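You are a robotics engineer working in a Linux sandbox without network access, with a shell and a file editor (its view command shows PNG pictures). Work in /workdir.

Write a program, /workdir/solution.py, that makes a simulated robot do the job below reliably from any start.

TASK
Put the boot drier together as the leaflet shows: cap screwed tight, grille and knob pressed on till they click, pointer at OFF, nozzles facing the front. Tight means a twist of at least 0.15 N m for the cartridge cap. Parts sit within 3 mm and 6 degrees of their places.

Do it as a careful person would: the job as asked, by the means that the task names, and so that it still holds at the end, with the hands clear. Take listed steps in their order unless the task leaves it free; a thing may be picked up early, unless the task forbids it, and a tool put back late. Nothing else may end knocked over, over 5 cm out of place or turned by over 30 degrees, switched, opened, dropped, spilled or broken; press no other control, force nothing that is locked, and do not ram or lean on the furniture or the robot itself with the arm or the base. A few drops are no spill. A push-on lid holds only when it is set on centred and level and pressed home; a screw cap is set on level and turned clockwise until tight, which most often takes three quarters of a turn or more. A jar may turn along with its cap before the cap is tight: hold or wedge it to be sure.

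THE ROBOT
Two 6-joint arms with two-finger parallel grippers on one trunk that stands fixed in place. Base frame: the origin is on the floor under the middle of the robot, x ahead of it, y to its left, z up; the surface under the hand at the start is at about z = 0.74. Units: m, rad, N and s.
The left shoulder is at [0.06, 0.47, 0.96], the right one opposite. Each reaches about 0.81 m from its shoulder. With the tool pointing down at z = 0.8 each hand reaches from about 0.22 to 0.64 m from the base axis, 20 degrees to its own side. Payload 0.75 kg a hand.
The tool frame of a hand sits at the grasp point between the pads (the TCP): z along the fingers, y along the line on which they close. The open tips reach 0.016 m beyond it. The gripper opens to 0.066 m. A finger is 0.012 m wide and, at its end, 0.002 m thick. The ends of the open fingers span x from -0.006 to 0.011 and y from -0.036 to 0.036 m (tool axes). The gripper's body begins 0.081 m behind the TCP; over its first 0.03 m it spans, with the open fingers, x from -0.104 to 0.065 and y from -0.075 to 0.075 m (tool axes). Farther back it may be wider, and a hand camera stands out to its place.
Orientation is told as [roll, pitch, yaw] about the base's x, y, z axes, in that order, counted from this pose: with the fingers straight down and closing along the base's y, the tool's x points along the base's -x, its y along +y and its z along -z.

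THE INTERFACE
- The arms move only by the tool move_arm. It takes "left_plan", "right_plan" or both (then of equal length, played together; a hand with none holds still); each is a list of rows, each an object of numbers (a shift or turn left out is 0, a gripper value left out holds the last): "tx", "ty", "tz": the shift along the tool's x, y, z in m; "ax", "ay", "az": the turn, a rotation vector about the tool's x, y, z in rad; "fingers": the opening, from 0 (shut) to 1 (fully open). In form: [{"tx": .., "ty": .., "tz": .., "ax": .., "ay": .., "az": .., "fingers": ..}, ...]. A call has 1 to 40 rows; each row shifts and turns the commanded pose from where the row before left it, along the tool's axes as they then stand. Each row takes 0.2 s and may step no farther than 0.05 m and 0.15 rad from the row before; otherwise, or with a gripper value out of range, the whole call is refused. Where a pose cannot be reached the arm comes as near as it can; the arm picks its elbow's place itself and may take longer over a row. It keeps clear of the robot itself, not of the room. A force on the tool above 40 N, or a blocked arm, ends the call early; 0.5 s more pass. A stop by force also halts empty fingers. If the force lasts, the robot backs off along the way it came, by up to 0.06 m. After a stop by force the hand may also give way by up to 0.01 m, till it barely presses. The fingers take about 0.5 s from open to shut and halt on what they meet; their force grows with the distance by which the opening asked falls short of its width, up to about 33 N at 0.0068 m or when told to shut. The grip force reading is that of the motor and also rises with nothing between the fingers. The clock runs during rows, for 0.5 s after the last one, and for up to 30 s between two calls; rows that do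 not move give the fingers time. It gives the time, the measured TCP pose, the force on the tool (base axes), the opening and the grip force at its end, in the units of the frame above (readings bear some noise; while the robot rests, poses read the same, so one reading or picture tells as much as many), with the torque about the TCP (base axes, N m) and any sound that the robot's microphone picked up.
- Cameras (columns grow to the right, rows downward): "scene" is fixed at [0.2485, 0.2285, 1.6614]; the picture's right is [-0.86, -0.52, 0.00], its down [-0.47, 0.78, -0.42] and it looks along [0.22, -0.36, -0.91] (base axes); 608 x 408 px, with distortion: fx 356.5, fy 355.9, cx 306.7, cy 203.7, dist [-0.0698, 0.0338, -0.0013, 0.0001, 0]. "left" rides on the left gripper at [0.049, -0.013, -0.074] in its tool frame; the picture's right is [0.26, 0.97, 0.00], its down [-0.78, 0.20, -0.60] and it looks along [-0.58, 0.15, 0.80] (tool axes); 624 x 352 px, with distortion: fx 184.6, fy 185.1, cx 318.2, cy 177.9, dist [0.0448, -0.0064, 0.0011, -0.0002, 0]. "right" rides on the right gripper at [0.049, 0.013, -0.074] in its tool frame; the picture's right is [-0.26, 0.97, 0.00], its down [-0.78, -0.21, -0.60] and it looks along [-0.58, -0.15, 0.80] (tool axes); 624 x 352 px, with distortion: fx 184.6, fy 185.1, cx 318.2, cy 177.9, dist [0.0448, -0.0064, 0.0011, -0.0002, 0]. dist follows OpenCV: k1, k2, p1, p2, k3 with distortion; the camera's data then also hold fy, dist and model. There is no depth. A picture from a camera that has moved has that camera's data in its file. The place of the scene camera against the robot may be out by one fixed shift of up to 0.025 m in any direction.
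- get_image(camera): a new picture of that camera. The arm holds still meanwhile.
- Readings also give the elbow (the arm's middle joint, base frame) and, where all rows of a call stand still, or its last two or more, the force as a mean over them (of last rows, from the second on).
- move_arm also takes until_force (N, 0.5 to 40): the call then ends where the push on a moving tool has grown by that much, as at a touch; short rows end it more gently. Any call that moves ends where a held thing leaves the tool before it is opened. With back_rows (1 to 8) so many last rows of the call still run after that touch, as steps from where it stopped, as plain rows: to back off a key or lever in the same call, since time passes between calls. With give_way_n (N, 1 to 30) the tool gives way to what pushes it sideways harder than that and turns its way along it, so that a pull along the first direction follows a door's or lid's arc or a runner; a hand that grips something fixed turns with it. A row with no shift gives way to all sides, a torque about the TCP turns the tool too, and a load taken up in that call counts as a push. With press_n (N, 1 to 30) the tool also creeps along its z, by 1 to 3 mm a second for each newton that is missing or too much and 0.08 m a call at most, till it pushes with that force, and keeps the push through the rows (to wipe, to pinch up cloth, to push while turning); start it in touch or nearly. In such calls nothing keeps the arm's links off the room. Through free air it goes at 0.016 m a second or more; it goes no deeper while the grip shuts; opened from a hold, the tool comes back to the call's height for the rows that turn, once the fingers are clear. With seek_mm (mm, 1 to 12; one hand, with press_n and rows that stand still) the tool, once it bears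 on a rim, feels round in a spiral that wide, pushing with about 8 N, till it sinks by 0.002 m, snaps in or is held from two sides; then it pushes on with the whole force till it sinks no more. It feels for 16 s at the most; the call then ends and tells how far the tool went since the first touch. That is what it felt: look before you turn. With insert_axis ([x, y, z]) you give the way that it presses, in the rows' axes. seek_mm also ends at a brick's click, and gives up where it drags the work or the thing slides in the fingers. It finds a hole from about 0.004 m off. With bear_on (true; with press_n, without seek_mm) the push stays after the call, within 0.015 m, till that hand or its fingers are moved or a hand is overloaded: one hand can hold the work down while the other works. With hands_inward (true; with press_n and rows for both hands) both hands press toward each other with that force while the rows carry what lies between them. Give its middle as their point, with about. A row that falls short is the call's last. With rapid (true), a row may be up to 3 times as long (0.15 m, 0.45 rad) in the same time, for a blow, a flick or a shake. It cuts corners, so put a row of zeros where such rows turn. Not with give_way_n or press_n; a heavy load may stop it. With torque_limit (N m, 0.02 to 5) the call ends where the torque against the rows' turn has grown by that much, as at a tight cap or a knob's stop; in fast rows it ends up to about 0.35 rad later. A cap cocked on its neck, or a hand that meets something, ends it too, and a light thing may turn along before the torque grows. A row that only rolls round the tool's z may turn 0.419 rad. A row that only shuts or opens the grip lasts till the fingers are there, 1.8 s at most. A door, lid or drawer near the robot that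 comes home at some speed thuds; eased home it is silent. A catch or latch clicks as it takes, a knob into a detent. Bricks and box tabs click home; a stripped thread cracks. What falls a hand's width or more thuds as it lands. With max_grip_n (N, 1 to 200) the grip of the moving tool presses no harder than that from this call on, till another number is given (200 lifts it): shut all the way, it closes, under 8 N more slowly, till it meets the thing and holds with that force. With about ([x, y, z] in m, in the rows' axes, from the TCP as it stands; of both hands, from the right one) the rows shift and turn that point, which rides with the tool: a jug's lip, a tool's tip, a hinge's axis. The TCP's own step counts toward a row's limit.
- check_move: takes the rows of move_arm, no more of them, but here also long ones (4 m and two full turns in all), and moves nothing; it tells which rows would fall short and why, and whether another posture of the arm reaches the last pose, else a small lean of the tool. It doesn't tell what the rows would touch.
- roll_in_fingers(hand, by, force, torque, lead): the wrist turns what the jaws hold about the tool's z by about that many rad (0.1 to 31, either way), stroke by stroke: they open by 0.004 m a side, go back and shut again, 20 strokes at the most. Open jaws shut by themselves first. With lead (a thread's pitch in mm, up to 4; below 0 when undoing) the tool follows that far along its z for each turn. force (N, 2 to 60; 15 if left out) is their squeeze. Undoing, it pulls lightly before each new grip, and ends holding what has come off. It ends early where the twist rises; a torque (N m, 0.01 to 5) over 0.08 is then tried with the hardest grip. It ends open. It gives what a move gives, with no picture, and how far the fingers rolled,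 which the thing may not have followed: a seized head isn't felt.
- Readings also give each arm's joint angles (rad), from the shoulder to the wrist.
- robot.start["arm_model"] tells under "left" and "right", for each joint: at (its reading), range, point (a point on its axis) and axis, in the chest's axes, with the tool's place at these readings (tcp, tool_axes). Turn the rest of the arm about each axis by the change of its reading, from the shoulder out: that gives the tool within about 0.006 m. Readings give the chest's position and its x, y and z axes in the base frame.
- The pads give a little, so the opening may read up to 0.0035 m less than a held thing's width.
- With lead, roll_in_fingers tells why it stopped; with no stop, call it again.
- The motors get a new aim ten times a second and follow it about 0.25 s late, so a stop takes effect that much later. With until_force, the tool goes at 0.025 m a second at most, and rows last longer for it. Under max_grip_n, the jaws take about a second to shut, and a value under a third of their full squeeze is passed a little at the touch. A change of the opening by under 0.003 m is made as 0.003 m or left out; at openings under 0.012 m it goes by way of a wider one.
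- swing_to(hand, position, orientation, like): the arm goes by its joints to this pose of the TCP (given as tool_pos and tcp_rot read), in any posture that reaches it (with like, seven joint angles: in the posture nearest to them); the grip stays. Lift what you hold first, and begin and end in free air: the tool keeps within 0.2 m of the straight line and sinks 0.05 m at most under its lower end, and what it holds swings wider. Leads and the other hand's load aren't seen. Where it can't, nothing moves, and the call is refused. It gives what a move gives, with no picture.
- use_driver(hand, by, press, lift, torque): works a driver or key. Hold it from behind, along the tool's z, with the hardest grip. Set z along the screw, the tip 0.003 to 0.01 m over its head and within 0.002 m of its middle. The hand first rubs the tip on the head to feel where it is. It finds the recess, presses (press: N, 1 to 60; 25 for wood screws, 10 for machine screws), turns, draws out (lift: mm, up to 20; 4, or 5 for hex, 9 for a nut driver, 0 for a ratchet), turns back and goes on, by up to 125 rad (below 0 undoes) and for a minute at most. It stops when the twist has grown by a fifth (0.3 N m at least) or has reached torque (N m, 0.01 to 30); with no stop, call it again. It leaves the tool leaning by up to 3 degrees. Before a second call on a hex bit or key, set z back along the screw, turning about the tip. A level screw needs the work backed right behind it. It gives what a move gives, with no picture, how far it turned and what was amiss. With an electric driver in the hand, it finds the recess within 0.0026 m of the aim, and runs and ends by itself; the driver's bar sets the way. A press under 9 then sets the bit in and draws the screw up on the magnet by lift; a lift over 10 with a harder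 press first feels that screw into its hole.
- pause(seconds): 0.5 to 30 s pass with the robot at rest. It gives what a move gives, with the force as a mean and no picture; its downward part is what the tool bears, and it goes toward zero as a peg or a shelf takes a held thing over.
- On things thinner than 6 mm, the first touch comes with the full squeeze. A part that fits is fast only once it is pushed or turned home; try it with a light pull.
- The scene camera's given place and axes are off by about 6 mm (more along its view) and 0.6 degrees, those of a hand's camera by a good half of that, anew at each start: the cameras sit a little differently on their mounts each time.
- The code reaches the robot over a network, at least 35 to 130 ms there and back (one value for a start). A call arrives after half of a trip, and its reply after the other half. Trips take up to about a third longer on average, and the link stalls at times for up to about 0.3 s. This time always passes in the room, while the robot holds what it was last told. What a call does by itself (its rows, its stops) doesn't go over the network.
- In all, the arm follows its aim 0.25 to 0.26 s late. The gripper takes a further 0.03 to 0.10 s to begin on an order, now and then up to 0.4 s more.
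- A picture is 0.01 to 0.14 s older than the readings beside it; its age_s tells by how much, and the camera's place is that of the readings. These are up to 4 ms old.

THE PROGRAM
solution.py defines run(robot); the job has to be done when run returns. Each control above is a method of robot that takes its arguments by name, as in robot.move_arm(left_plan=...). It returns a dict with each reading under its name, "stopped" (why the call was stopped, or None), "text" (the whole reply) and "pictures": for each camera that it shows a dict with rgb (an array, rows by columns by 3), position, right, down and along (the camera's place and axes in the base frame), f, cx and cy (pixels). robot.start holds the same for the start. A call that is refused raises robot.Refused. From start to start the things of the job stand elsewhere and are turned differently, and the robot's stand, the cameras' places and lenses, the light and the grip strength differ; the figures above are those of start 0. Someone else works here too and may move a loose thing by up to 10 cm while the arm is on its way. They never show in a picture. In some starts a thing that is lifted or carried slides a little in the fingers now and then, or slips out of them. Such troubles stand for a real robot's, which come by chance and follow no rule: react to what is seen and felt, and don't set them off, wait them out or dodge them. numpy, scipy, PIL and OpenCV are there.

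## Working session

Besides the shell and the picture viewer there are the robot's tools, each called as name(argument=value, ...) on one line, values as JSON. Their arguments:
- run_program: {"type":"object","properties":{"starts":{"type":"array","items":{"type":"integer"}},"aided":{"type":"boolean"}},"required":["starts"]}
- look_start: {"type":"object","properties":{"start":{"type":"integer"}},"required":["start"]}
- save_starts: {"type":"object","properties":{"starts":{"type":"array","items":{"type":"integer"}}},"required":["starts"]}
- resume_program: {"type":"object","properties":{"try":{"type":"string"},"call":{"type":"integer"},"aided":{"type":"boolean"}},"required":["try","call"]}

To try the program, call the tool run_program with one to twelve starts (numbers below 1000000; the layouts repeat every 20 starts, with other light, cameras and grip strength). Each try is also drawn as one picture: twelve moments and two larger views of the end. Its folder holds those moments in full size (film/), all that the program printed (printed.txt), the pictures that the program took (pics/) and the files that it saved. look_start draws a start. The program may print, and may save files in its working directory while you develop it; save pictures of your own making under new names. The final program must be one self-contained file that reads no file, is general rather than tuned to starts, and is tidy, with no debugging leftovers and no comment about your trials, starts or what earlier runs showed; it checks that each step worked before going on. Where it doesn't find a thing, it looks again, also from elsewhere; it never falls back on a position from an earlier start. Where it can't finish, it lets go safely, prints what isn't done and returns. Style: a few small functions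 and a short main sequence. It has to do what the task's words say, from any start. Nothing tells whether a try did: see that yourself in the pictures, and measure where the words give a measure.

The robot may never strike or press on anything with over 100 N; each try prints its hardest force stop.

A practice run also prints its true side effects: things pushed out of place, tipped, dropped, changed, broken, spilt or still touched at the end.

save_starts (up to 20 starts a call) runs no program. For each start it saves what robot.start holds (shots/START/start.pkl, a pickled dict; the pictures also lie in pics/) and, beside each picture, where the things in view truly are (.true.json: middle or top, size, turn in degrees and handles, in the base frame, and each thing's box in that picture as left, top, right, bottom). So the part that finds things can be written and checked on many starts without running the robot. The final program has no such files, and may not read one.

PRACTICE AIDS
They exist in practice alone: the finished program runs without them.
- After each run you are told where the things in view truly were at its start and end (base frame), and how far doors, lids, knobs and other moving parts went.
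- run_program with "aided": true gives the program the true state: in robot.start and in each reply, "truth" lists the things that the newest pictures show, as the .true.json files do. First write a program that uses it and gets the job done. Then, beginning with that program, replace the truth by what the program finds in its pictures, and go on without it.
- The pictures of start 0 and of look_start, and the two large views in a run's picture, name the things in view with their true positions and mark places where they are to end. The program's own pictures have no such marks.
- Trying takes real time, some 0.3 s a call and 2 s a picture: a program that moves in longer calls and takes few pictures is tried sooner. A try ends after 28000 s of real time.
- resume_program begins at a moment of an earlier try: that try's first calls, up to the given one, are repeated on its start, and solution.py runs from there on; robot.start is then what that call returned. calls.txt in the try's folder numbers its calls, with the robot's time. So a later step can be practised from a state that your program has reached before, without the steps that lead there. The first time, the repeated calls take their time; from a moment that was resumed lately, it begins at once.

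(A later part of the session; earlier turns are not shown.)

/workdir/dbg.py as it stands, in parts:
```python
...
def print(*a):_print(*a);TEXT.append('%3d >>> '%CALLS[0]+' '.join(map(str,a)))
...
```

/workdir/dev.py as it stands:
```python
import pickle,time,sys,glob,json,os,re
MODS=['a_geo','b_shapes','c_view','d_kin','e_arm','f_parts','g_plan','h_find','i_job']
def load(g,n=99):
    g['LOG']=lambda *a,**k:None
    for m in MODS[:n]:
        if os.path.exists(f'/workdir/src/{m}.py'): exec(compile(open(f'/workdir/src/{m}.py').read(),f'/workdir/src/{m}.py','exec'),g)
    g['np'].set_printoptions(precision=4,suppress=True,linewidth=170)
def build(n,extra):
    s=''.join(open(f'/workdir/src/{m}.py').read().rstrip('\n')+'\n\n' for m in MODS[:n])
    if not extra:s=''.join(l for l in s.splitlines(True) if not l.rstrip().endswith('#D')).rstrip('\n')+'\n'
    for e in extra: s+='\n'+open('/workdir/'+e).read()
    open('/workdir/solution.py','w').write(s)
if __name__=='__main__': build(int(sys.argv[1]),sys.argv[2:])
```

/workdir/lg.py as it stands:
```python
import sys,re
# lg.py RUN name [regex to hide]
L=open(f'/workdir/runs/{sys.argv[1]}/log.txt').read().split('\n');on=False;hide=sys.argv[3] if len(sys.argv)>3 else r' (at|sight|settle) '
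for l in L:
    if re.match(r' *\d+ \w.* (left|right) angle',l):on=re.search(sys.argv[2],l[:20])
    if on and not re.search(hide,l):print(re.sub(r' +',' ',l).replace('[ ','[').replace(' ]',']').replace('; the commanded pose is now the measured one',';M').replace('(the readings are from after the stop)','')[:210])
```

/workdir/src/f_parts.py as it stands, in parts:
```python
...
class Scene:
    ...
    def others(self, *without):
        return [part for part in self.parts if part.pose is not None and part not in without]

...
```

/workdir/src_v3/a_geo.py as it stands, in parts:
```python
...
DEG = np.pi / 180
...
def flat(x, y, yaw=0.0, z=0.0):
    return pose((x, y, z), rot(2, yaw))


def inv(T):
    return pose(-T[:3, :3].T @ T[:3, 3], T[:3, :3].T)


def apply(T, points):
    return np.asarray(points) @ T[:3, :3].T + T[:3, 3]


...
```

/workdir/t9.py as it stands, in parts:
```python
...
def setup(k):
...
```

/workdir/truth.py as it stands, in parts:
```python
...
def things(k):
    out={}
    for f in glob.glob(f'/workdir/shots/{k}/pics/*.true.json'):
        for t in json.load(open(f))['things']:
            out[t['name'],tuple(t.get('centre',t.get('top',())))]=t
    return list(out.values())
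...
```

run_program(starts=[140,141,142,143,146,147,155,158])

```text
start 140: the program ran to its end; ended at 935 s after 471 calls; force stops 0; side effects: none; picture: runs/028_start140/film.png
truly, at the start (base frame, m): boot drier base middle [0.446, -0.02, 0.775], turned -89.0 degrees; pleated air filter middle [0.321, 0.188, 0.75], turned -82.0 degrees; scent cartridge middle [0.594, 0.187, 0.765], turned -43.0 degrees; drip catcher middle [0.43, -0.224, 0.749], turned -165.0 degrees; air duct middle [0.399, 0.251, 0.819], turned -130.0 degrees; shoe nozzle middle [0.507, 0.172, 0.774], turned -148.0 degrees; air duct middle [0.556, -0.335, 0.819], turned -178.0 degrees; shoe nozzle middle [0.519, -0.211, 0.774], turned -92.0 degrees; duct brace middle [0.587, -0.104, 0.747], turned -94.0 degrees; filter grille middle [0.418, 0.17, 0.747], turned -90.0 degrees; cartridge cap middle [0.577, 0.133, 0.753], turned -90.0 degrees; timer knob middle [0.338, -0.263, 0.75], turned -142.0 degrees; green lace strap middle [0.345, 0.337, 0.757], turned -90.0 degrees; white lace strap middle [0.385, 0.337, 0.757], turned -90.0 degrees; red polish tin middle [0.335, -0.415, 0.748], turned -90.0 degrees; red lace strap middle [0.425, 0.337, 0.757], turned -90.0 degrees
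truly, at the end (base frame, m): boot drier base middle [0.45, -0.022, 0.775], turned -90.0 degrees; pleated air filter middle [0.49, -0.022, 0.799], turned 91.0 degrees; drip catcher middle [0.41, -0.022, 0.802], turned -90.0 degrees; air duct middle [0.49, 0.058, 0.853], turned 90.0 degrees; shoe nozzle middle [0.488, 0.058, 0.947], turned -90.0 degrees; air duct middle [0.49, -0.102, 0.853], turned 89.0 degrees; shoe nozzle middle [0.488, -0.102, 0.947], turned -91.0 degrees; duct brace middle [0.49, -0.022, 0.906], turned -90.0 degrees; filter grille middle [0.49, -0.022, 0.808], turned 91.0 degrees; cartridge cap middle [0.41, 0.075, 0.814], turned 6.0 degrees; timer knob middle [0.406, -0.119, 0.811], turned -90.0 degrees; tongue of the washed left trainer middle [0.462, 0.452, 0.828], turned to -0.0 degrees (shut 0.0, open 50.0); red polish tin middle [0.335, -0.415, 0.748], turned -90.0 degrees; green lace strap middle [0.345, 0.337, 0.757], turned -90.0 degrees; white lace strap middle [0.385, 0.337, 0.757], turned -90.0 degrees; brown box left front ear middle [0.361, -0.517, 0.741], turned to -0.0 degrees (shut 90.0, open 0.0)
truly, parts that move: tongue of the washed left trainer turns from 0 (shut) to 50 (open) degrees: -0 at the start, -0 to -0 on the way, -0 at the end; brown box left front ear turns from 90 (shut) to 0 (open) degrees: -0 at the start, -0 to -0 on the way, -0 at the end; brown box left side turns from 90 (shut) to 0 (open) degrees: 0 at the start, 0 to 0 on the way, 0 at the end; brown box left back ear turns from 90 (shut) to 0 (open) degrees: 0 at the start, 0 to 0 on the way, 0 at the end
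Trying again: the shoe nozzle is no longer where it was
calls 468 real 854 s cpu 99 MB 299
The boot drier is put together.

start 141: the program ran to its end; ended at 62 s after 32 calls; force stops 0; side effects: none; picture: runs/028_start141/film.png
truly, at the start (base frame, m): boot drier base middle [0.37, 0.054, 0.775], turned -89.0 degrees; pleated air filter middle [0.234, 0.344, 0.75], turned 92.0 degrees; scent cartridge middle [0.544, 0.34, 0.765], turned -81.0 degrees; drip catcher middle [0.331, -0.175, 0.749], turned 108.0 degrees; air duct middle [0.337, 0.347, 0.819], turned -177.0 degrees; shoe nozzle middle [0.394, 0.246, 0.774], turned 135.0 degrees; air duct middle [0.508, -0.201, 0.819], turned -139.0 degrees; shoe nozzle middle [0.414, -0.163, 0.774], turned -84.0 degrees; duct brace middle [0.237, 0.164, 0.747], turned -87.0 degrees; filter grille middle [0.309, 0.254, 0.747], turned -76.0 degrees; cartridge cap middle [0.446, 0.335, 0.753], turned 159.0 degrees; timer knob middle [0.219, -0.152, 0.75], turned -174.0 degrees; suede brush middle [0.318, -0.315, 0.749], turned -90.0 degrees; spare laces middle [0.395, -0.315, 0.748], turned -90.0 degrees; red polish tin middle [0.235, -0.315, 0.748], turned -90.0 degrees; suede eraser middle [0.472, -0.315, 0.748], turned -90.0 degrees
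truly, at the end (base frame, m): boot drier base middle [0.37, 0.054, 0.775], turned -89.0 degrees; pleated air filter middle [0.234, 0.344, 0.75], turned 92.0 degrees; scent cartridge middle [0.544, 0.34, 0.765], turned -81.0 degrees; drip catcher middle [0.331, -0.175, 0.749], turned 108.0 degrees; air duct middle [0.337, 0.347, 0.819], turned -177.0 degrees; shoe nozzle middle [0.394, 0.246, 0.774], turned 135.0 degrees; air duct middle [0.508, -0.201, 0.819], turned -139.0 degrees; shoe nozzle middle [0.414, -0.163, 0.774], turned -84.0 degrees; duct brace middle [0.237, 0.164, 0.747], turned -87.0 degrees; filter grille middle [0.309, 0.254, 0.747], turned -76.0 degrees; cartridge cap middle [0.446, 0.335, 0.753], turned 159.0 degrees; timer knob middle [0.219, -0.152, 0.75], turned -174.0 degrees; tongue of the washed left trainer middle [0.362, 0.552, 0.828], turned to -0.0 degrees (shut 0.0, open 50.0); green lace strap middle [0.245, 0.437, 0.757], turned -90.0 degrees; white lace strap middle [0.285, 0.437, 0.757], turned -90.0 degrees; red lace strap middle [0.325, 0.437, 0.757], turned -90.0 degrees
truly, parts that move: tongue of the washed left trainer turns from 0 (shut) to 50 (open) degrees: -0 at the start, -0 to -0 on the way, -0 at the end; brown box left front ear turns from 90 (shut) to 0 (open) degrees: -0 at the start, -0 to -0 on the way, -0 at the end; brown box left side turns from 90 (shut) to 0 (open) degrees: 0 at the start, 0 to 0 on the way, 0 at the end
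Stopped: there is no way to get the filter to its place
calls 32 real 108 s cpu 25 MB 299
Not done: filter, grille, cartridge, cap, drip catcher, knob, air duct, air duct, brace, shoe nozzle, shoe nozzle

start 142: the program ran to its end; ended at 758 s after 383 calls; force stops 0; side effects: none; picture: runs/028_start142/film.png
truly, at the start (base frame, m): boot drier base middle [0.362, -0.018, 0.775], turned -90.0 degrees; pleated air filter middle [0.501, 0.029, 0.75], turned -121.0 degrees; scent cartridge middle [0.489, 0.247, 0.765], turned 166.0 degrees; drip catcher middle [0.318, -0.225, 0.749], turned -92.0 degrees; air duct middle [0.509, 0.148, 0.819], turned -87.0 degrees; shoe nozzle middle [0.428, 0.176, 0.774], turned -116.0 degrees; air duct middle [0.478, -0.326, 0.819], turned 53.0 degrees; shoe nozzle middle [0.394, -0.248, 0.774], turned -75.0 degrees; duct brace middle [0.235, 0.035, 0.747], turned -93.0 degrees; filter grille middle [0.325, 0.205, 0.747], turned -99.0 degrees; cartridge cap middle [0.4, 0.243, 0.753], turned -90.0 degrees; timer knob middle [0.203, -0.23, 0.75], turned 74.0 degrees; leaflet middle [0.634, -0.035, 0.88], turned -90.0 degrees; blue lace strap middle [0.365, 0.337, 0.757], turned -90.0 degrees; red lace strap middle [0.325, 0.337, 0.757], turned -90.0 degrees; yellow lace strap middle [0.405, 0.337, 0.757], turned -90.0 degrees
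truly, at the end (base frame, m): boot drier base middle [0.362, -0.017, 0.775], turned -90.0 degrees; pleated air filter middle [0.403, -0.017, 0.799], turned -90.0 degrees; drip catcher middle [0.323, -0.017, 0.802], turned 90.0 degrees; air duct middle [0.402, 0.063, 0.853], turned -90.0 degrees; shoe nozzle middle [0.4, 0.062, 0.947], turned -90.0 degrees; air duct middle [0.403, -0.097, 0.853], turned 90.0 degrees; shoe nozzle middle [0.4, -0.097, 0.947], turned -89.0 degrees; duct brace middle [0.403, -0.017, 0.906], turned -90.0 degrees; filter grille middle [0.402, -0.017, 0.808], turned 90.0 degrees; cartridge cap middle [0.322, 0.08, 0.814], turned -107.0 degrees; timer knob middle [0.319, -0.114, 0.811], turned -90.0 degrees; tongue of the washed left trainer middle [0.362, 0.452, 0.828], turned to -0.0 degrees (shut 0.0, open 50.0); green lace strap middle [0.245, 0.337, 0.757], turned -90.0 degrees; white lace strap middle [0.285, 0.337, 0.757], turned -90.0 degrees; red polish tin middle [0.235, -0.415, 0.748], turned -90.0 degrees; washed left trainer middle [0.36, 0.454, 0.801], turned 90.0 degrees
truly, parts that move: tongue of the washed left trainer turns from 0 (shut) to 50 (open) degrees: -0 at the start, -0 to -0 on the way, -0 at the end; brown box left front ear turns from 90 (shut) to 0 (open) degrees: -0 at the start, -0 to -0 on the way, -0 at the end; brown box left back ear turns from 90 (shut) to 0 (open) degrees: 0 at the start, 0 to 0 on the way, 0 at the end; brown box left side turns from 90 (shut) to 0 (open) degrees: 0 at the start, 0 to 0 on the way, 0 at the end
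calls 380 real 709 s cpu 82 MB 298
The boot drier is put together.

start 143: the program ran to its end; ended at 690 s after 373 calls; force stops 1, the hardest at 40 N; side effects: none; picture: runs/028_start143/film.png
truly, at the start (base frame, m): boot drier base middle [0.428, 0.002, 0.775], turned -90.0 degrees; pleated air filter middle [0.259, 0.229, 0.75], turned -76.0 degrees; scent cartridge middle [0.257, 0.311, 0.765], turned 112.0 degrees; drip catcher middle [0.367, -0.223, 0.749], turned -84.0 degrees; air duct middle [0.561, 0.059, 0.819], turned 94.0 degrees; shoe nozzle middle [0.513, 0.197, 0.774], turned -104.0 degrees; air duct middle [0.553, -0.045, 0.819], turned 15.0 degrees; shoe nozzle middle [0.448, -0.201, 0.774], turned 70.0 degrees; duct brace middle [0.293, 0.028, 0.747], turned -96.0 degrees; filter grille middle [0.357, 0.196, 0.747], turned -103.0 degrees; cartridge cap middle [0.393, 0.279, 0.753], turned -100.0 degrees; timer knob middle [0.267, -0.201, 0.75], turned -153.0 degrees; red polish tin middle [0.285, -0.365, 0.748], turned -90.0 degrees; white lace strap middle [0.335, 0.387, 0.757], turned -90.0 degrees; green lace strap middle [0.295, 0.387, 0.757], turned -90.0 degrees; suede brush middle [0.368, -0.365, 0.749], turned -90.0 degrees
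truly, at the end (base frame, m): boot drier base middle [0.429, 0.002, 0.775], turned -90.0 degrees; pleated air filter middle [0.469, 0.001, 0.799], turned 90.0 degrees; drip catcher middle [0.389, 0.003, 0.802], turned -90.0 degrees; air duct middle [0.47, 0.081, 0.853], turned 90.0 degrees; shoe nozzle middle [0.467, 0.08, 0.947], turned -90.0 degrees; air duct middle [0.468, -0.078, 0.853], turned 90.0 degrees; shoe nozzle middle [0.466, -0.078, 0.947], turned -90.0 degrees; duct brace middle [0.469, 0.001, 0.906], turned -91.0 degrees; filter grille middle [0.469, 0.001, 0.808], turned 89.0 degrees; cartridge cap middle [0.389, 0.099, 0.814], turned 166.0 degrees; timer knob middle [0.384, -0.095, 0.811], turned -92.0 degrees; tongue of the washed left trainer middle [0.411, 0.502, 0.828], turned to -0.0 degrees (shut 0.0, open 50.0); green lace strap middle [0.295, 0.387, 0.757], turned -90.0 degrees; white lace strap middle [0.335, 0.387, 0.757], turned -90.0 degrees; red polish tin middle [0.285, -0.365, 0.748], turned -90.0 degrees; red lace strap middle [0.375, 0.387, 0.757], turned -90.0 degrees
truly, parts that move: tongue of the washed left trainer turns from 0 (shut) to 50 (open) degrees: -0 at the start, -0 to -0 on the way, -0 at the end; brown box left side turns from 90 (shut) to 0 (open) degrees: 0 at the start, 0 to 0 on the way, 0 at the end; brown box left front ear turns from 90 (shut) to 0 (open) degrees: -0 at the start, -0 to -0 on the way, -0 at the end
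calls 370 real 638 s cpu 75 MB 309
The boot drier is put together.

start 146: the program ran to its end; ended at 780 s after 392 calls; force stops 0; side effects: none; picture: runs/028_start146/film.png
truly, at the start (base frame, m): boot drier base middle [0.368, 0.021, 0.775], turned -88.0 degrees; pleated air filter middle [0.214, 0.171, 0.75], turned -77.0 degrees; scent cartridge middle [0.504, 0.062, 0.765], turned 41.0 degrees; drip catcher middle [0.339, -0.225, 0.749], turned -89.0 degrees; air duct middle [0.303, 0.299, 0.819], turned 75.0 degrees; shoe nozzle middle [0.466, 0.21, 0.774], turned 174.0 degrees; air duct middle [0.507, -0.099, 0.819], turned 77.0 degrees; shoe nozzle middle [0.425, -0.199, 0.774], turned 53.0 degrees; duct brace middle [0.214, -0.007, 0.747], turned -95.0 degrees; filter grille middle [0.325, 0.211, 0.747], turned -175.0 degrees; cartridge cap middle [0.379, 0.289, 0.753], turned 11.0 degrees; timer knob middle [0.264, -0.157, 0.75], turned 84.0 degrees; suede brush middle [0.318, -0.365, 0.749], turned -90.0 degrees; spare laces middle [0.395, -0.365, 0.748], turned -90.0 degrees; red polish tin middle [0.235, -0.365, 0.748], turned -90.0 degrees; blue lace strap middle [0.365, 0.387, 0.757], turned -90.0 degrees
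truly, at the end (base frame, m): boot drier base middle [0.364, 0.023, 0.775], turned -87.0 degrees; pleated air filter middle [0.404, 0.024, 0.799], turned 93.0 degrees; drip catcher middle [0.324, 0.021, 0.802], turned -87.0 degrees; air duct middle [0.4, 0.104, 0.853], turned -87.0 degrees; shoe nozzle middle [0.397, 0.104, 0.947], turned -87.0 degrees; air duct middle [0.409, -0.055, 0.853], turned 93.0 degrees; shoe nozzle middle [0.406, -0.056, 0.947], turned -87.0 degrees; duct brace middle [0.405, 0.024, 0.906], turned 93.0 degrees; filter grille middle [0.404, 0.025, 0.808], turned -87.0 degrees; cartridge cap middle [0.319, 0.117, 0.814], turned 3.0 degrees; timer knob middle [0.325, -0.077, 0.811], turned -86.0 degrees; tongue of the washed left trainer middle [0.362, 0.502, 0.828], turned to -0.0 degrees (shut 0.0, open 50.0); green lace strap middle [0.245, 0.387, 0.757], turned -90.0 degrees; white lace strap middle [0.285, 0.387, 0.757], turned -90.0 degrees; red lace strap middle [0.325, 0.387, 0.757], turned -90.0 degrees; red polish tin middle [0.235, -0.365, 0.748], turned -90.0 degrees
truly, parts that move: tongue of the washed left trainer turns from 0 (shut) to 50 (open) degrees: -0 at the start, -0 to -0 on the way, -0 at the end; brown box left back ear turns from 90 (shut) to 0 (open) degrees: 0 at the start, 0 to 0 on the way, 0 at the end; brown box left front ear turns from 90 (shut) to 0 (open) degrees: -0 at the start, -0 to -0 on the way, -0 at the end
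calls 389 real 709 s cpu 75 MB 302
The boot drier is put together.

start 147: the program ran to its end; ended at 831 s after 432 calls; force stops 2, the hardest at 40 N; side effects: none; picture: runs/028_start147/film.png
truly, at the start (base frame, m): boot drier base middle [0.464, -0.069, 0.775], turned -91.0 degrees; pleated air filter middle [0.32, 0.122, 0.75], turned -87.0 degrees; scent cartridge middle [0.558, 0.134, 0.765], turned 87.0 degrees; drip catcher middle [0.408, -0.304, 0.749], turned -97.0 degrees; air duct middle [0.601, 0.04, 0.819], turned 72.0 degrees; shoe nozzle middle [0.497, 0.113, 0.774], turned -111.0 degrees; air duct middle [0.589, -0.344, 0.819], turned 115.0 degrees; shoe nozzle middle [0.497, -0.312, 0.774], turned -56.0 degrees; duct brace middle [0.313, -0.115, 0.747], turned -82.0 degrees; filter grille middle [0.405, 0.137, 0.747], turned -106.0 degrees; cartridge cap middle [0.488, 0.188, 0.753], turned -77.0 degrees; timer knob middle [0.324, -0.289, 0.75], turned -137.0 degrees; suede brush middle [0.418, -0.465, 0.749], turned -90.0 degrees; spare laces middle [0.495, -0.465, 0.748], turned -90.0 degrees; red polish tin middle [0.335, -0.465, 0.748], turned -90.0 degrees; suede eraser middle [0.572, -0.465, 0.748], turned -90.0 degrees
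truly, at the end (base frame, m): boot drier base middle [0.465, -0.069, 0.775], turned -91.0 degrees; pleated air filter middle [0.505, -0.07, 0.799], turned -91.0 degrees; drip catcher middle [0.425, -0.068, 0.802], turned -91.0 degrees; air duct middle [0.506, 0.01, 0.853], turned 89.0 degrees; shoe nozzle middle [0.504, 0.009, 0.947], turned -91.0 degrees; air duct middle [0.504, -0.15, 0.853], turned -91.0 degrees; shoe nozzle middle [0.502, -0.15, 0.947], turned -91.0 degrees; duct brace middle [0.505, -0.07, 0.906], turned 89.0 degrees; filter grille middle [0.505, -0.07, 0.808], turned -90.0 degrees; cartridge cap middle [0.426, 0.028, 0.814], turned -123.0 degrees; timer knob middle [0.42, -0.166, 0.811], turned -96.0 degrees; tongue of the washed left trainer middle [0.462, 0.402, 0.828], turned to -0.0 degrees (shut 0.0, open 50.0); red polish tin middle [0.335, -0.465, 0.748], turned -90.0 degrees; green lace strap middle [0.345, 0.287, 0.757], turned -90.0 degrees; white lace strap middle [0.385, 0.287, 0.757], turned -90.0 degrees; suede brush middle [0.418, -0.465, 0.749], turned -90.0 degrees
truly, parts that move: tongue of the washed left trainer turns from 0 (shut) to 50 (open) degrees: -0 at the start, -0 to -0 on the way, -0 at the end; brown box left front ear turns from 90 (shut) to 0 (open) degrees: -0 at the start, -0 to -0 on the way, -0 at the end; brown box left back ear turns from 90 (shut) to 0 (open) degrees: 0 at the start, 0 to 0 on the way, 0 at the end
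Trying again: the grille is no longer where it was
calls 429 real 739 s cpu 92 MB 307
The boot drier is put together.

start 155: the program ran to its end; ended at 890 s after 425 calls; force stops 0; side effects: none; picture: runs/028_start155/film.png
truly, at the start (base frame, m): boot drier base middle [0.454, -0.07, 0.775], turned -87.0 degrees; pleated air filter middle [0.319, 0.089, 0.75], turned -76.0 degrees; scent cartridge middle [0.575, 0.159, 0.765], turned 96.0 degrees; drip catcher middle [0.518, -0.37, 0.749], turned 0.0 degrees; air duct middle [0.39, 0.196, 0.819], turned 173.0 degrees; shoe nozzle middle [0.495, 0.126, 0.774], turned -88.0 degrees; air duct middle [0.586, -0.191, 0.819], turned -107.0 degrees; shoe nozzle middle [0.538, -0.276, 0.774], turned -42.0 degrees; duct brace middle [0.321, -0.099, 0.747], turned -91.0 degrees; filter grille middle [0.418, 0.12, 0.747], turned -90.0 degrees; cartridge cap middle [0.489, 0.19, 0.753], turned -85.0 degrees; timer knob middle [0.311, -0.305, 0.75], turned -158.0 degrees; green lace strap middle [0.345, 0.287, 0.757], turned -90.0 degrees; white lace strap middle [0.385, 0.287, 0.757], turned -90.0 degrees; red lace strap middle [0.425, 0.287, 0.757], turned -90.0 degrees; blue lace strap middle [0.465, 0.287, 0.757], turned -90.0 degrees
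truly, at the end (base frame, m): boot drier base middle [0.453, -0.069, 0.775], turned -86.0 degrees; pleated air filter middle [0.493, -0.067, 0.799], turned -86.0 degrees; drip catcher middle [0.414, -0.071, 0.802], turned 94.0 degrees; air duct middle [0.488, 0.012, 0.853], turned -86.0 degrees; shoe nozzle middle [0.486, 0.012, 0.947], turned -85.0 degrees; air duct middle [0.499, -0.147, 0.853], turned -86.0 degrees; shoe nozzle middle [0.496, -0.148, 0.947], turned -86.0 degrees; duct brace middle [0.493, -0.068, 0.906], turned 94.0 degrees; filter grille middle [0.493, -0.067, 0.808], turned -86.0 degrees; cartridge cap middle [0.407, 0.025, 0.814], turned -80.0 degrees; timer knob middle [0.415, -0.169, 0.811], turned -86.0 degrees; tongue of the washed left trainer middle [0.462, 0.402, 0.828], turned to -0.0 degrees (shut 0.0, open 50.0); red polish tin middle [0.335, -0.465, 0.748], turned -90.0 degrees; green lace strap middle [0.345, 0.287, 0.757], turned -90.0 degrees; white lace strap middle [0.385, 0.287, 0.757], turned -90.0 degrees; suede brush middle [0.418, -0.465, 0.749], turned -90.0 degrees
truly, parts that move: tongue of the washed left trainer turns from 0 (shut) to 50 (open) degrees: -0 at the start, -0 to -0 on the way, -0 at the end; brown box left back ear turns from 90 (shut) to 0 (open) degrees: 0 at the start, 0 to 0 on the way, 0 at the end; brown box left front ear turns from 90 (shut) to 0 (open) degrees: -0 at the start, -0 to -0 on the way, -0 at the end
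calls 422 real 816 s cpu 91 MB 302
The boot drier is put together.

start 158: the program ran to its end; ended at 740 s after 377 calls; force stops 0; side effects: none; picture: runs/028_start158/film.png
truly, at the start (base frame, m): boot drier base middle [0.399, 0.01, 0.775], turned -88.0 degrees; pleated air filter middle [0.293, 0.204, 0.75], turned -115.0 degrees; scent cartridge middle [0.534, 0.0, 0.765], turned 115.0 degrees; drip catcher middle [0.489, -0.208, 0.749], turned -79.0 degrees; air duct middle [0.63, 0.283, 0.819], turned -159.0 degrees; shoe nozzle middle [0.463, 0.202, 0.774], turned -143.0 degrees; air duct middle [0.405, -0.258, 0.819], turned -5.0 degrees; shoe nozzle middle [0.376, -0.171, 0.774], turned -80.0 degrees; duct brace middle [0.259, 0.047, 0.747], turned -92.0 degrees; filter grille middle [0.374, 0.253, 0.747], turned -103.0 degrees; cartridge cap middle [0.522, 0.294, 0.753], turned -91.0 degrees; timer knob middle [0.305, -0.247, 0.75], turned -160.0 degrees; red polish tin middle [0.285, -0.365, 0.748], turned -90.0 degrees; suede brush middle [0.368, -0.365, 0.749], turned -90.0 degrees; green lace strap middle [0.295, 0.387, 0.757], turned -90.0 degrees; white lace strap middle [0.335, 0.387, 0.757], turned -90.0 degrees
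truly, at the end (base frame, m): boot drier base middle [0.399, 0.01, 0.775], turned -88.0 degrees; pleated air filter middle [0.439, 0.011, 0.799], turned 91.0 degrees; drip catcher middle [0.359, 0.009, 0.802], turned 92.0 degrees; air duct middle [0.436, 0.09, 0.853], turned 92.0 degrees; shoe nozzle middle [0.434, 0.091, 0.947], turned -89.0 degrees; air duct middle [0.441, -0.07, 0.853], turned -88.0 degrees; shoe nozzle middle [0.438, -0.07, 0.947], turned -88.0 degrees; duct brace middle [0.438, 0.011, 0.906], turned 92.0 degrees; filter grille middle [0.439, 0.011, 0.808], turned 91.0 degrees; cartridge cap middle [0.356, 0.106, 0.814], turned -28.0 degrees; timer knob middle [0.357, -0.088, 0.811], turned -89.0 degrees; tongue of the washed left trainer middle [0.411, 0.502, 0.828], turned to -0.0 degrees (shut 0.0, open 50.0); green lace strap middle [0.295, 0.387, 0.757], turned -90.0 degrees; white lace strap middle [0.335, 0.387, 0.757], turned -90.0 degrees; red polish tin middle [0.285, -0.365, 0.748], turned -90.0 degrees; red lace strap middle [0.375, 0.387, 0.757], turned -90.0 degrees
truly, parts that move: tongue of the washed left trainer turns from 0 (shut) to 50 (open) degrees: -0 at the start, -0 to -0 on the way, -0 at the end; brown box left front ear turns from 90 (shut) to 0 (open) degrees: -0 at the start, -0 to -0 on the way, -0 at the end
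calls 376 real 669 s cpu 94 MB 297
The boot drier is put together.
```

```bash
cd /workdir; python3 lg.py 028_start147 knob ' (at|settle) '; grep -n "stop" runs/028_start147/log.txt | cut -c1-250; grep -n "stop" runs/028_start143/log.txt | cut -c1-250; cat runs/028_start141/log.txt | cut -c1-200
```

```text
235 knob right angle 165 w 32 h 10 aside 0 ahead 0 lean -8 open 48 cost 0.1 to [97.2 -44. 61. 0.]
237 arrive [-2.7 1.5 8.1]
238 sight 0.76 102 [-0.8 0.9 0.8 -0. -0. -2.4] #47
240 sight 0.84 116 [0.2 -0.5 0.9 -0. -0. -1.2] #48
242 sight 0.84 130 [-0.1 0.3 0.3 -0. -0. -0.1] #49
244 sight 0.85 141 [0. 0. -0. 0. 0. 0.3] #50
246 shut 30.8 of 31.5
248 arrive [-0.9 0.2 2.6]
249 held 0.68 150 [-0.6 0.2 0.7 -0. 0.5 0.2] slid 0.70 150 [-0.6 0.3 1. -0.2 0.7 -0.2] #51
249 drier 0.80 653 [0.9 1.9 1.7 -0.4 -0.2 -0.1]
251 held 0.70 153 [-0.1 -0.1 0.2 -0. 0.2 -0.1] slid 0.71 151 [-0.1 -0.1 0.2 -0. 0.2 0.2] #52
251 drier 0.78 677 [1.1 1.9 1.9 -0.4 -0.2 -0.1]
253 dip [0. 0.5 -0.8] [3.4, 2.2, 15.4]
254 [move_arm] the right tool went since the first touch: [-0.0004, 0.0003, -0.007] / stopped in row 3 (right hand): it sank and bears again, or is held from two sides;M
254 seek [-0.4 0.1 -8.]
255 held 0.78 152 [0.1 -0. -0.1 0.2 0.6 0.3] slid 0.79 150 [0.1 -0. -0.4 0.1 1. -0.2] #53
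255 drier 0.80 709 [0.9 1.9 1.8 -0.4 -0.1 -0.1]
255 askew 0.5 [-0.1 0. 1. -0.1 -0.4 0.5]
256 press 6 [94.1 -40.7 86.1] [-0.7, -1.2, 12.3] False
258 held 0.79 152 [0. -0. -0. -0. 0.2 -0.4] slid 0.79 151 [0. -0. -0. -0. 0.3 -0.5] #54
258 drier 0.79 706 [0.9 1.9 1.7 -0.3 -0.2 -0.]
258 askew 0.1 [-0. 0. 1.1 -0.1 -0.6 0.1]
259 press 12 [93.8 -40.6 85.7] [1.7, 1.8, 18.4] False
262 on top right angle 15 w 0 h 28 aside 0 ahead 0 lean 0 open 0
263 arrive [-0.8 0.7 1.3]
264 drier 0.75 446 [-0.7 1.8 1. -0.3 0.1 -0.3]
264 after 0.80 112 [-0.4 -0.4 0.3 0.2 0.1 -3.2] other 0.80 111 [-0.6 -0.4 0.3 0.6 0.5 -2.8] #55
266 drier 0.74 430 [-1.1 2. 0.8 -0.2 0.1 -0.3]
266 after 0.74 98 [-0.3 -0.4 0.2 0. 0.4 -2.4] other 0.77 98 [-0.4 -0.2 -0.5 0.9 2.3 0.4] #56
269 from [97.7 -42. 103.8]
270 [move_arm] heard: snap
270 press 14 [97.1 -40.6 99.] [-5.3, -4.7, 19.2] True
274 drier 0.77 443 [-0.8 1.9 0.9 -0.3 0. -0.3]
274 after 0.78 97 [-0.1 -0.2 0.2 -0. 0.2 -2.5] other 0.77 100 [-0.7 0.1 2.1 0.6 0.8 -2.7] #57
156:160       [move_arm] the left tool went since the first touch: [-0.0021, -0.0005, -0.0055] / stopped in row 3 (left hand): the force on the tool passed its limit at 40 N (the readings are from after the stop); the commanded pose is now the measur
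158:161       [move_arm] stopped in row 19 (left hand): the force on the tool passed its limit at 40 N (the readings are from after the stop); the commanded pose is now the measured one
180:193       [move_arm] stopped in row 3 (left hand): the torque grew by the amount asked; the commanded pose is now the measured one
184:198       [move_arm] stopped in row 3 (left hand): the torque grew by the amount asked; the commanded pose is now the measured one
211:224       [move_arm] the right tool went since the first touch: [-0.0009, -0.0005, -0.0015] / stopped in row 3 (right hand): it sank and bears again, or is held from two sides; the commanded pose is now the measured one
242:254       [move_arm] the right tool went since the first touch: [-0.0004, 0.0003, -0.007] / stopped in row 3 (right hand): it sank and bears again, or is held from two sides; the commanded pose is now the measured one
93: 98       [move_arm] the left tool went since the first touch: [0.0009, 0.0001, -0.0024] / heard: snap / stopped in row 3 (left hand): the force on the tool passed its limit at 40 N (the readings are from after the stop); the commanded pose is now
142:148       [move_arm] the left tool went since the first touch: [-0.0002, -0.0004, -0.0025] / stopped in row 3 (left hand): it sank and bears again, or is held from two sides; the commanded pose is now the measured one
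160:173       [move_arm] stopped in row 20 (left hand): the torque grew by the amount asked; the commanded pose is now the measured one
165:179       [move_arm] stopped in row 3 (left hand): the torque grew by the amount asked; the commanded pose is now the measured one
211:224       [move_arm] the right tool went since the first touch: [-0.001, -0.0001, -0.0074] / stopped in row 3 (right hand): it sank and bears again, or is held from two sides; the commanded pose is now the measured one
277:288       [move_arm] the right tool went since the first touch: [0.0006, 0.0013, -0.0234] / stopped in row 3 (right hand): it sank and bears again, or is held from two sides; the commanded pose is now the measured one
  1       arrive [-2.9  1.2  3.1]
  2       arrive [-1.4 -0.5  3.3]
  3       arrive [-3.4 -5.4  2.4]
  5       arrive [-1.8  1.3 -0.9]
  7       arrive [-0.1  0.8  0.3]
  9       arrive [-0.6 -1.  -2.3]
 11       arrive [1.1 0.8 2.9]
 13       arrive [-0.4  1.  -1.4]
 15       arrive [ 0.9  0.2 -0.8]
 17       arrive [1.3 0.2 0.3]
 18       arrive [-0.6  2.4  0.3]
 20       arrive [ 1.  -1.5  1.1]
 22       arrive [-0.7 -0.8 -1.9]
 24       arrive [-0.6  0.8  0.7]
 26       arrive [0.3 0.8 2.1]
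 28       arrive [ 1.6 -2.1 -5.1]
 30       arrive [-1.4 -0.1  0.3]
 32       arrive [-0.3  0.3 -0.4]
 32 leaflet 0.54 [-24.2 142.2]
 32   find air duct 0.74 [-293.5  -28.     0.4   -0.     0.    93.5    1. ] [74]
 32   find air duct 0.73 [258.1 134.4   0.2  -0.    0.  130.6   1. ] [72]
 32   find shoe nozzle 0.82 [-190.2   26.1    0.1    0.    -0.  -136.3    1. ] [81]
 32   find shoe nozzle 0.71 [217.4  43.5   0.1   0.1   0.    5.9   1. ] [71]
 32   find brace 0.78 [-112.3 -131.1    0.2    0.    -0.     1.6    1. ] [78]
 32   find drip catcher 0.71 [229.4 -42.   -0.1  -0.   -0.   15.5   1. ] [70]
 32   find grille 0.91 [-200.9  -56.7   -0.2    0.    -0.    12.8    1. ] [90]
 32   find cap 0.91 [-279.7   82.    -0.1    0.     0.    12.3    1. ] [90]
 32   find filter 0.82 [-292.5 -130.5   -0.     0.     0.     1.6    1. ] [81]
 32   find cartridge 0.77 [-283.5  180.2   -0.1    0.     0.    12.1    1. ] [76]
 32   find knob 0.82 [ 204.4 -154.5    0.1   -0.     0.   -87.4    1. ] [82]
 32 >>> Stopped: there is no way to get the filter to its place
```

View /workdir/runs/028_start141/film.png

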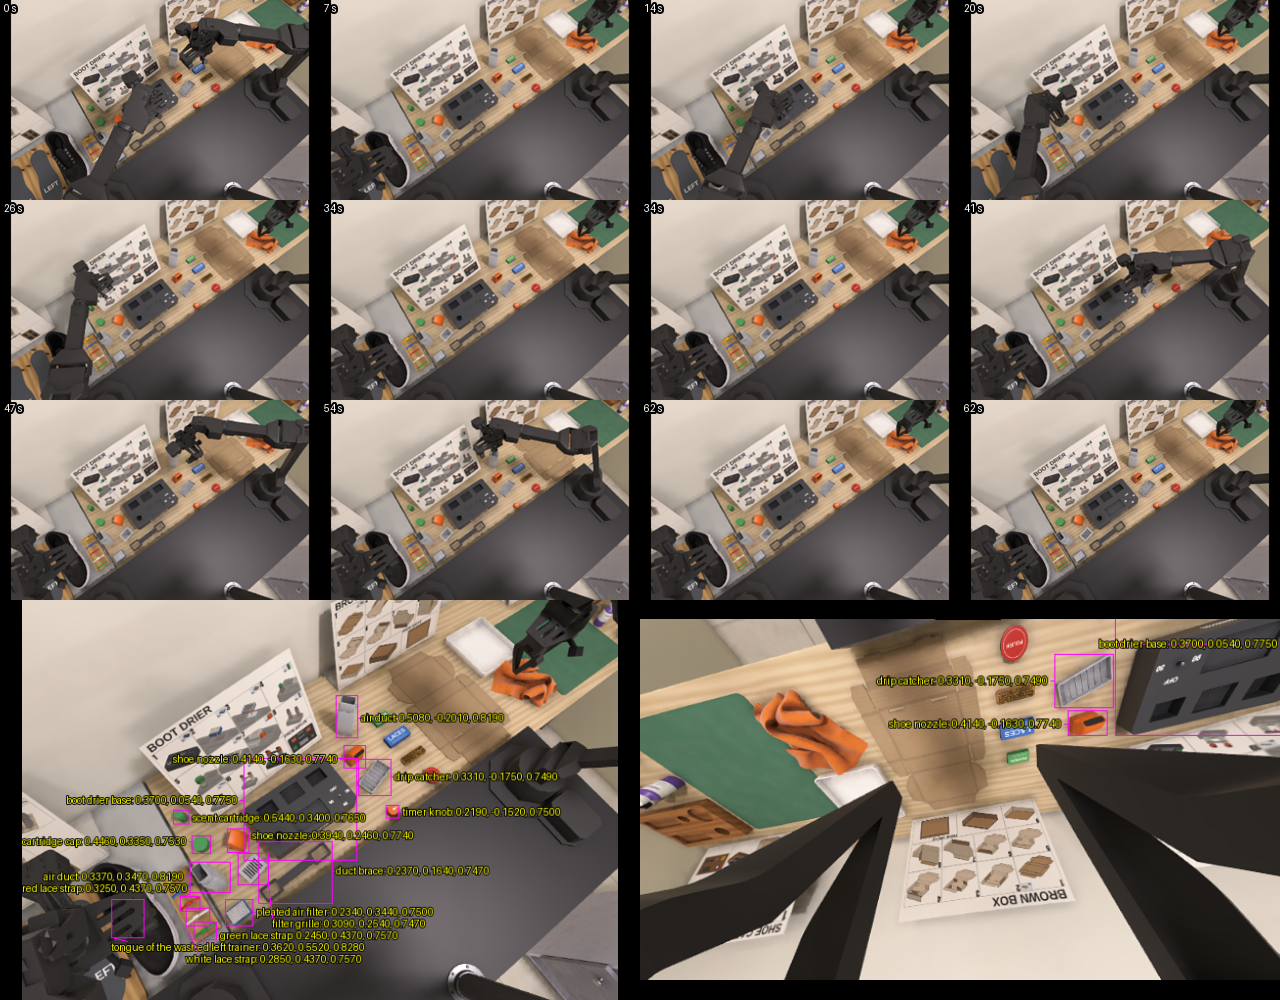

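```bash
cd /workdir; ls runs/028_start147; python3 lg.py 028_start147 cap ' (at|settle|sight) ' | head -30; python3 lg.py 028_start143 gril ' (at|settle|sight) '; cat > t41.py <<'E'
from t9 import *
for k in range(20):
    arms,sc=setup(k);T=truth.things(k);b=[t for t in T if t['name']=='boot drier base'][0];B=flat(*b['centre'][:2],b['yaw']*DEG)
    feet=np.concatenate([apply(p.pose,p.corners) for p in sc.others()])
    o=[(t['name'],apply(inv(B),t['centre'])*1000,t['size']) for t in T if 'lace strap' in t['name'] or 'brush' in t['name'] or 'laces' in t['name']]
    L=[x[1][0] for x in o if x[1][0]<0];R=[x[1][0] for x in o if x[1][0]>0]
    print(k,'parts %.0f %.0f'%(feet[:,0].min()*1000,feet[:,0].max()*1000),np.round(L),np.round(R),o[0][2] if o else '')
E
python3 t41.py
```

```text
calls.txt
film
film.png
log.pkl
log.txt
pics
printed.txt
snap.pkl
solution.py
state.pkl
views.pkl
137 cap left angle 0 w 42 h 17 aside -2 ahead 0 lean 0 open 58 cost 0.3 to [-97. -40. 60.5 15.]
139 arrive [0.6 -2.4 -1.5]
148 shut 40.5 of 42.0
150 arrive [0. -0.7 5.6]
151 held 0.61 151 [-0.7 -0.2 1.6 0.4 0. -0.2] slid 0.65 154 [-0.9 -0.3 1.9 0.2 0.4 0.1] #35
151 drier 0.82 602 [-0.6 -0.3 0.9 -0. 0. -0.2]
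153 held 0.63 152 [0.1 0.1 0.1 0.2 0.1 -0.2] slid 0.62 151 [0. 0.1 0.1 0.2 0.1 -0.2] #36
153 drier 0.80 630 [-0.7 -0. 0.8 0. -0. -0.2]
159 dip [0.9 2.5 -0.2] [8.2, -8.2, 13.3]
160 seek [1.6 0.6 -5.5]
161 stroke 1.35 [-94.4 -45.6 94.8] [-0.15, -0.14, -0.02] [1.0, -0.2, -1.1] 40.5
163 arrive [2.5 1.8 11.3]
167 stroke 3.13 [-96.9 -39.8 91.9] [-0.49, -0.41, 0.09] [-15.2, 17.9, 1.6] 39.3
169 arrive [-0.4 0.1 -0.6]
172 stroke 3.14 [-97.3 -39. 89.5] [0.41, 0.23, 0.09] [5.7, -5.2, 4.0] 39.3
174 arrive [0.8 -1.4 -4.4]
181 stroke 3.14 [-97.7 -38.7 88.6] [-0.5, -0.37, 0.05] [-9.0, 12.9, 0.5] 39.3
183 arrive [-0.2 0.5 -1.1]
188 stroke 3.12 [-97.1 -39.4 89.4] [0.19, 0.04, 0.25] [6.2, -8.8, 9.5] 39.1
190 arrive [-0.5 0.4 -5.1]
193 [move_arm] stopped in row 3 (left hand): the torque grew by the amount asked;M
193 stroke 0.11 [-98.2 -41. 92.2] [-0.47, -0.21, -0.29] [-11.2, 14.0, -0.4] 39.3
195 arrive [3.6 2.5 14.]
198 [move_arm] stopped in row 3 (left hand): the torque grew by the amount asked;M
198 stroke 0.05 [-98.3 -39.7 94.] [-0.33, -0.29, -0.3] [-13.2, 14.2, -4.7] 40.3
201 drier 0.76 606 [-0.4 0.7 1.5 -0.1 0.2 -0.4]
201 after 0.82 96 [-0.2 -0.1 0.4 0.2 0.1 -0.] other 0.83 96 [-0.3 0.2 0.4 1. 0.3 0.] #37
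 75 grille left angle 180 w 51 h 8 aside 0 ahead 0 lean -15 open 66 cost 0.6 to [0. 40.1 60.3 0.]
 77 arrive [1.3 1. 6.1]
 86 shut 50.1 of 51.0
 88 arrive [0.4 0.3 5.6]
 89 held 0.77 599 [-0.2 0.1 0.1 -0.2 -0.2 -0.1] slid 0.77 599 [-0.2 0.1 0.1 -0.2 -0.2 -0.1] #17
 89 drier 0.74 525 [-0.5 -0.3 0.1 0.2 0.1 0.]
 91 held 0.89 598 [0. -0. 0. -0.1 0.1 0.] slid 0.89 598 [0. -0. -0. -0.1 0. 0.] #18
 91 drier 0.69 528 [-0.5 -0.5 0.2 0.2 0.1 0.1]
 97 dip [1.6 -0.4 -0.6] [2.2, -3.4, 3.9]
 98 seek [1.5 1.4 -9.4]
101 drier 0.81 556 [-0.3 -0.3 -0.1 0. -0. -0.]
101 after 0.88 348 [0. 0.2 1. -0.1 0.2 -0.7] other 0.88 348 [-0.1 0.2 1.2 -0.3 1. -0.7] #19
0 parts -302 335 [-359.] [394. 396.] [0.084, 0.028, 0.018]
1 parts -320 288 [-383.] [369. 370.] [0.084, 0.028, 0.018]
2 parts -282 339 [] [397. 397.] [0.08, 0.036, 0.017]
3 parts -325 277 [-385. -385. -385. -385.] [] [0.067, 0.009, 0.024]
4 parts -302 307 [-372.] [380. 380.] [0.084, 0.028, 0.018]
5 parts -311 281 [-391. -394. -389. -387.] [] [0.067, 0.009, 0.024]
6 parts -309 294 [] [387. 384.] [0.08, 0.036, 0.017]
7 parts -283 303 [-354. -355.] [397.] [0.084, 0.028, 0.018]
8 parts -295 258 [] [380. 380.] [0.08, 0.036, 0.017]
9 parts -295 330 [-365. -366.] [386.] [0.084, 0.028, 0.018]
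10 parts -281 291 [] [392. 393.] [0.084, 0.028, 0.018]
11 parts -320 286 [-373. -374.] [376.] [0.084, 0.028, 0.018]
12 parts -289 324 [-372. -372.] [380. 380.] [0.084, 0.028, 0.018]
13 parts -296 317 [-363.] [389.] [0.084, 0.028, 0.018]
14 parts -308 327 [] [374. 376.] [0.08, 0.036, 0.017]
15 parts -291 331 [-362. -360. -356. -354.] [] [0.063, 0.009, 0.024]
16 parts -293 326 [] [386. 382.] [0.08, 0.036, 0.017]
17 parts -321 336 [] [392. 389.] [0.084, 0.028, 0.018]
18 parts -302 289 [-379. -378. -380.] [] [0.067, 0.009, 0.024]
19 parts -296 314 [-358.] [396. 398.] [0.084, 0.028, 0.018]
```

```bash
cd /workdir; cat t28.py; for r in 140 142 143 146 147 155 158; do echo $r; python3 lg.py 028_start$r knob ' (at|settle|sight|arrive|drier|held|dip|seek|shut|from) ' | grep -v move_arm | cut -c1-130; done
```

```text
from dev import *
load(globals(),9)
out=[]
for a in sys.argv[1:]:
    run,k=a.split(':');P=pickle.load(open(f'runs/{run}/log.pkl','rb'));im=np.asarray(P[int(k)]['pic']['rgb']).copy();cv2.putText(im,a,(4,16),0,0.5,(255,255,0));out.append(im)
if len(out)%2:out.append(out[0]*0)
cv2.imwrite('v/a.png',np.vstack([np.hstack(out[i:i+2]) for i in range(0,len(out),2)])[...,::-1])
140
242 knob right angle 180 w 32 h 10 aside 0 ahead 0 lean -8 open 48 cost 0.1 to [97.2 -44. 61. 0.]
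263 askew 0.4 [0.4 -0.5 4.3 -0.5 -0.2 0.4]
264 press 6 [94.9 -39.5 85.4] [0.4, 1.2, 12.4] False
266 askew -0.1 [0.3 -0. 1.2 -0.5 -0.1 -0.1]
267 press 12 [95. -39.3 85.3] [-4.6, -3.4, 15.1] False
270 on top right angle 30 w 0 h 28 aside 0 ahead 0 lean 0 open 0
272 after 0.77 110 [-0.3 -0.4 0.1 0.2 -0.2 0.8] other 0.79 111 [-0.3 -0.5 0.3 0.3 -0.2 1.4] #57
276 press 14 [98.2 -38.9 99.2] [1.9, 3.2, 18.6] False
277 press 22 [98.3 -39. 98.4] [-0.5, 0.3, 25.1] True
281 after 0.78 102 [-0.1 -0.3 0.1 0. -0. 0.9] other 0.79 103 [-0.4 -0.4 1.3 -0.3 -0.1 1.] #58
142
200 knob right angle 285 w 32 h 10 aside 0 ahead 0 lean -22 open 48 cost 0.8 to [97.2 -44. 61. 0.]
221 askew 0.1 [0.3 0.1 2.1 0.4 0.2 0.1]
222 press 6 [97.8 -49. 83.5] [-2.8, -4.7, 10.4] False
224 askew -0.1 [0.2 0.6 -0.3 0.8 0.1 -0.1]
225 press 12 [97.8 -48.8 83.2] [-3.5, -6.3, 13.9] False
228 on top right angle 30 w 0 h 28 aside 0 ahead 0 lean 0 open 0
230 after 0.84 109 [-0.4 -0.3 0.1 -0.1 0.1 -0.4] other 0.81 109 [-0.6 -0.5 0.7 -0.2 0.5 0.8] #45
233 press 14 [97. -41.2 98.4] [-3.3, -4.8, 19.3] True
237 after 0.78 98 [-0.1 -0.2 0.4 -0.3 0.3 -0.] other 0.79 99 [-0.3 -0.4 1.5 -0.8 0.1 -0.5] #46
143
205 knob right angle 195 w 32 h 10 aside 0 ahead 0 lean -8 open 48 cost 0.1 to [97.2 -44. 61. 0.]
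225 askew 0.5 [0.1 0.1 1.6 0.4 -0. 0.5]
226 press 6 [93.5 -43.3 85.5] [-7.9, -8.1, 13.8] False
228 askew 0.5 [-0.2 0.2 1.4 0.3 -0. 0.5]
229 press 12 [93.4 -43.3 85.4] [-4.5, -3.5, 19.1] False
232 on top right angle 30 w 0 h 28 aside 0 ahead 0 lean 0 open 0
234 after 0.83 110 [0.1 -0.4 0.1 -0.1 0.1 -0.8] other 0.85 109 [0.2 -0.5 -0.3 -0.2 0.2 -0.8] #49
238 press 14 [98.1 -40.6 97.8] [3.0, 2.4, 19.7] True
242 after 0.82 99 [0.1 -0.2 0.2 -0.2 0.3 -0.8] other 0.83 99 [-0.1 -0.3 0.5 -0.5 0.9 -1.2] #50
146
206 knob right angle 240 w 32 h 10 aside 0 ahead 0 lean 8 open 48 cost 0.1 to [97.2 -44. 61. 0.]
225 askew 0.2 [-0.4 0.2 3.8 -0. -0.3 0.2]
226 press 6 [94.7 -45.2 85.] [-1.2, -3.3, 10.9] False
228 askew -0.1 [-0.3 0.5 1.2 0.2 -0.2 -0.1]
229 press 12 [94.6 -45.1 84.9] [-1.4, -3.4, 15.2] False
232 on top right angle 30 w 0 h 28 aside 0 ahead 0 lean 0 open 0
234 after 0.87 108 [-0.1 -0.5 0.1 0. 0.1 1.1] other 0.87 109 [-0.2 -0.5 0.2 0. 0.4 1.2] #50
238 press 14 [95.3 -43.6 98.8] [-1.0, -1.1, 17.1] False
239 press 22 [95.7 -43.9 98.1] [-2.9, -3.8, 26.2] True
243 after 0.81 100 [0.4 -0. 0.4 -0.1 0.3 1.6] other 0.82 100 [0.4 -0.1 0.2 -0.3 0.8 1.7] #51
147
235 knob right angle 165 w 32 h 10 aside 0 ahead 0 lean -8 open 48 cost 0.1 to [97.2 -44. 61. 0.]
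255 askew 0.5 [-0.1 0. 1. -0.1 -0.4 0.5]
256 press 6 [94.1 -40.7 86.1] [-0.7, -1.2, 12.3] False
258 askew 0.1 [-0. 0. 1.1 -0.1 -0.6 0.1]
259 press 12 [93.8 -40.6 85.7] [1.7, 1.8, 18.4] False
262 on top right angle 15 w 0 h 28 aside 0 ahead 0 lean 0 open 0
264 after 0.80 112 [-0.4 -0.4 0.3 0.2 0.1 -3.2] other 0.80 111 [-0.6 -0.4 0.3 0.6 0.5 -2.8] #55
266 after 0.74 98 [-0.3 -0.4 0.2 0. 0.4 -2.4] other 0.77 98 [-0.4 -0.2 -0.5 0.9 2.3 0.4] #56
270 press 14 [97.1 -40.6 99.] [-5.3, -4.7, 19.2] True
274 after 0.78 97 [-0.1 -0.2 0.2 -0. 0.2 -2.5] other 0.77 100 [-0.7 0.1 2.1 0.6 0.8 -2.7] #57
155
231 knob right angle 180 w 32 h 10 aside 0 ahead 0 lean -8 open 48 cost 0.1 to [97.2 -44. 61. 0.]
251 askew 1.2 [-0.1 0.2 0.7 0.7 0.6 1.2]
252 press 6 [94.4 -44.2 84.7] [1.3, 1.3, 12.2] False
254 askew 0.7 [-0.1 0.2 0.6 1. 0.8 0.7]
255 press 12 [94.4 -44.1 84.6] [-1.0, -0.1, 16.1] False
258 on top right angle 15 w 0 h 28 aside 0 ahead 0 lean 0 open 0
260 after 0.84 111 [-0. 0. -0.3 0.1 0.2 1.1] other 0.86 110 [-0.1 0.2 -0.6 0.6 0.9 1.5] #51
264 press 14 [98.6 -41.9 98.8] [-1.3, -0.7, 17.8] False
265 press 22 [99.1 -42.7 98.] [-1.0, -0.4, 24.2] True
269 after 0.84 99 [0.4 -0. 0. 0.1 0.3 0.9] other 0.85 99 [0.5 0. -1.1 0.3 1.2 0.9] #52
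158
189 knob right angle 285 w 32 h 10 aside 0 ahead 0 lean -8 open 48 cost 0.4 to [97.2 -44. 61. 0.]
208 askew -0.0 [0.6 0.5 4.6 0.5 0.2 -0.]
209 press 6 [98.1 -46.3 84.6] [-1.1, -2.3, 11.4] False
211 askew -0.1 [-0. 1.1 1.4 0.4 0.3 -0.1]
212 press 12 [98.1 -46.1 84.5] [-4.1, -3.6, 15.9] False
215 on top right angle 30 w 0 h 28 aside 0 ahead 0 lean 0 open 0
217 after 0.78 107 [-0.1 -0.4 0.3 0. 0.2 0.5] other 0.78 111 [-0.4 -0.4 1.4 0. 0.5 1.] #44
221 press 14 [96.1 -41.7 98.7] [-1.1, -1.6, 20.0] True
225 after 0.74 99 [-0.2 -0.2 0.5 -0. 0.5 0.1] other 0.78 101 [-0.7 -0.2 2.8 0.1 0.6 2.3] #45
```

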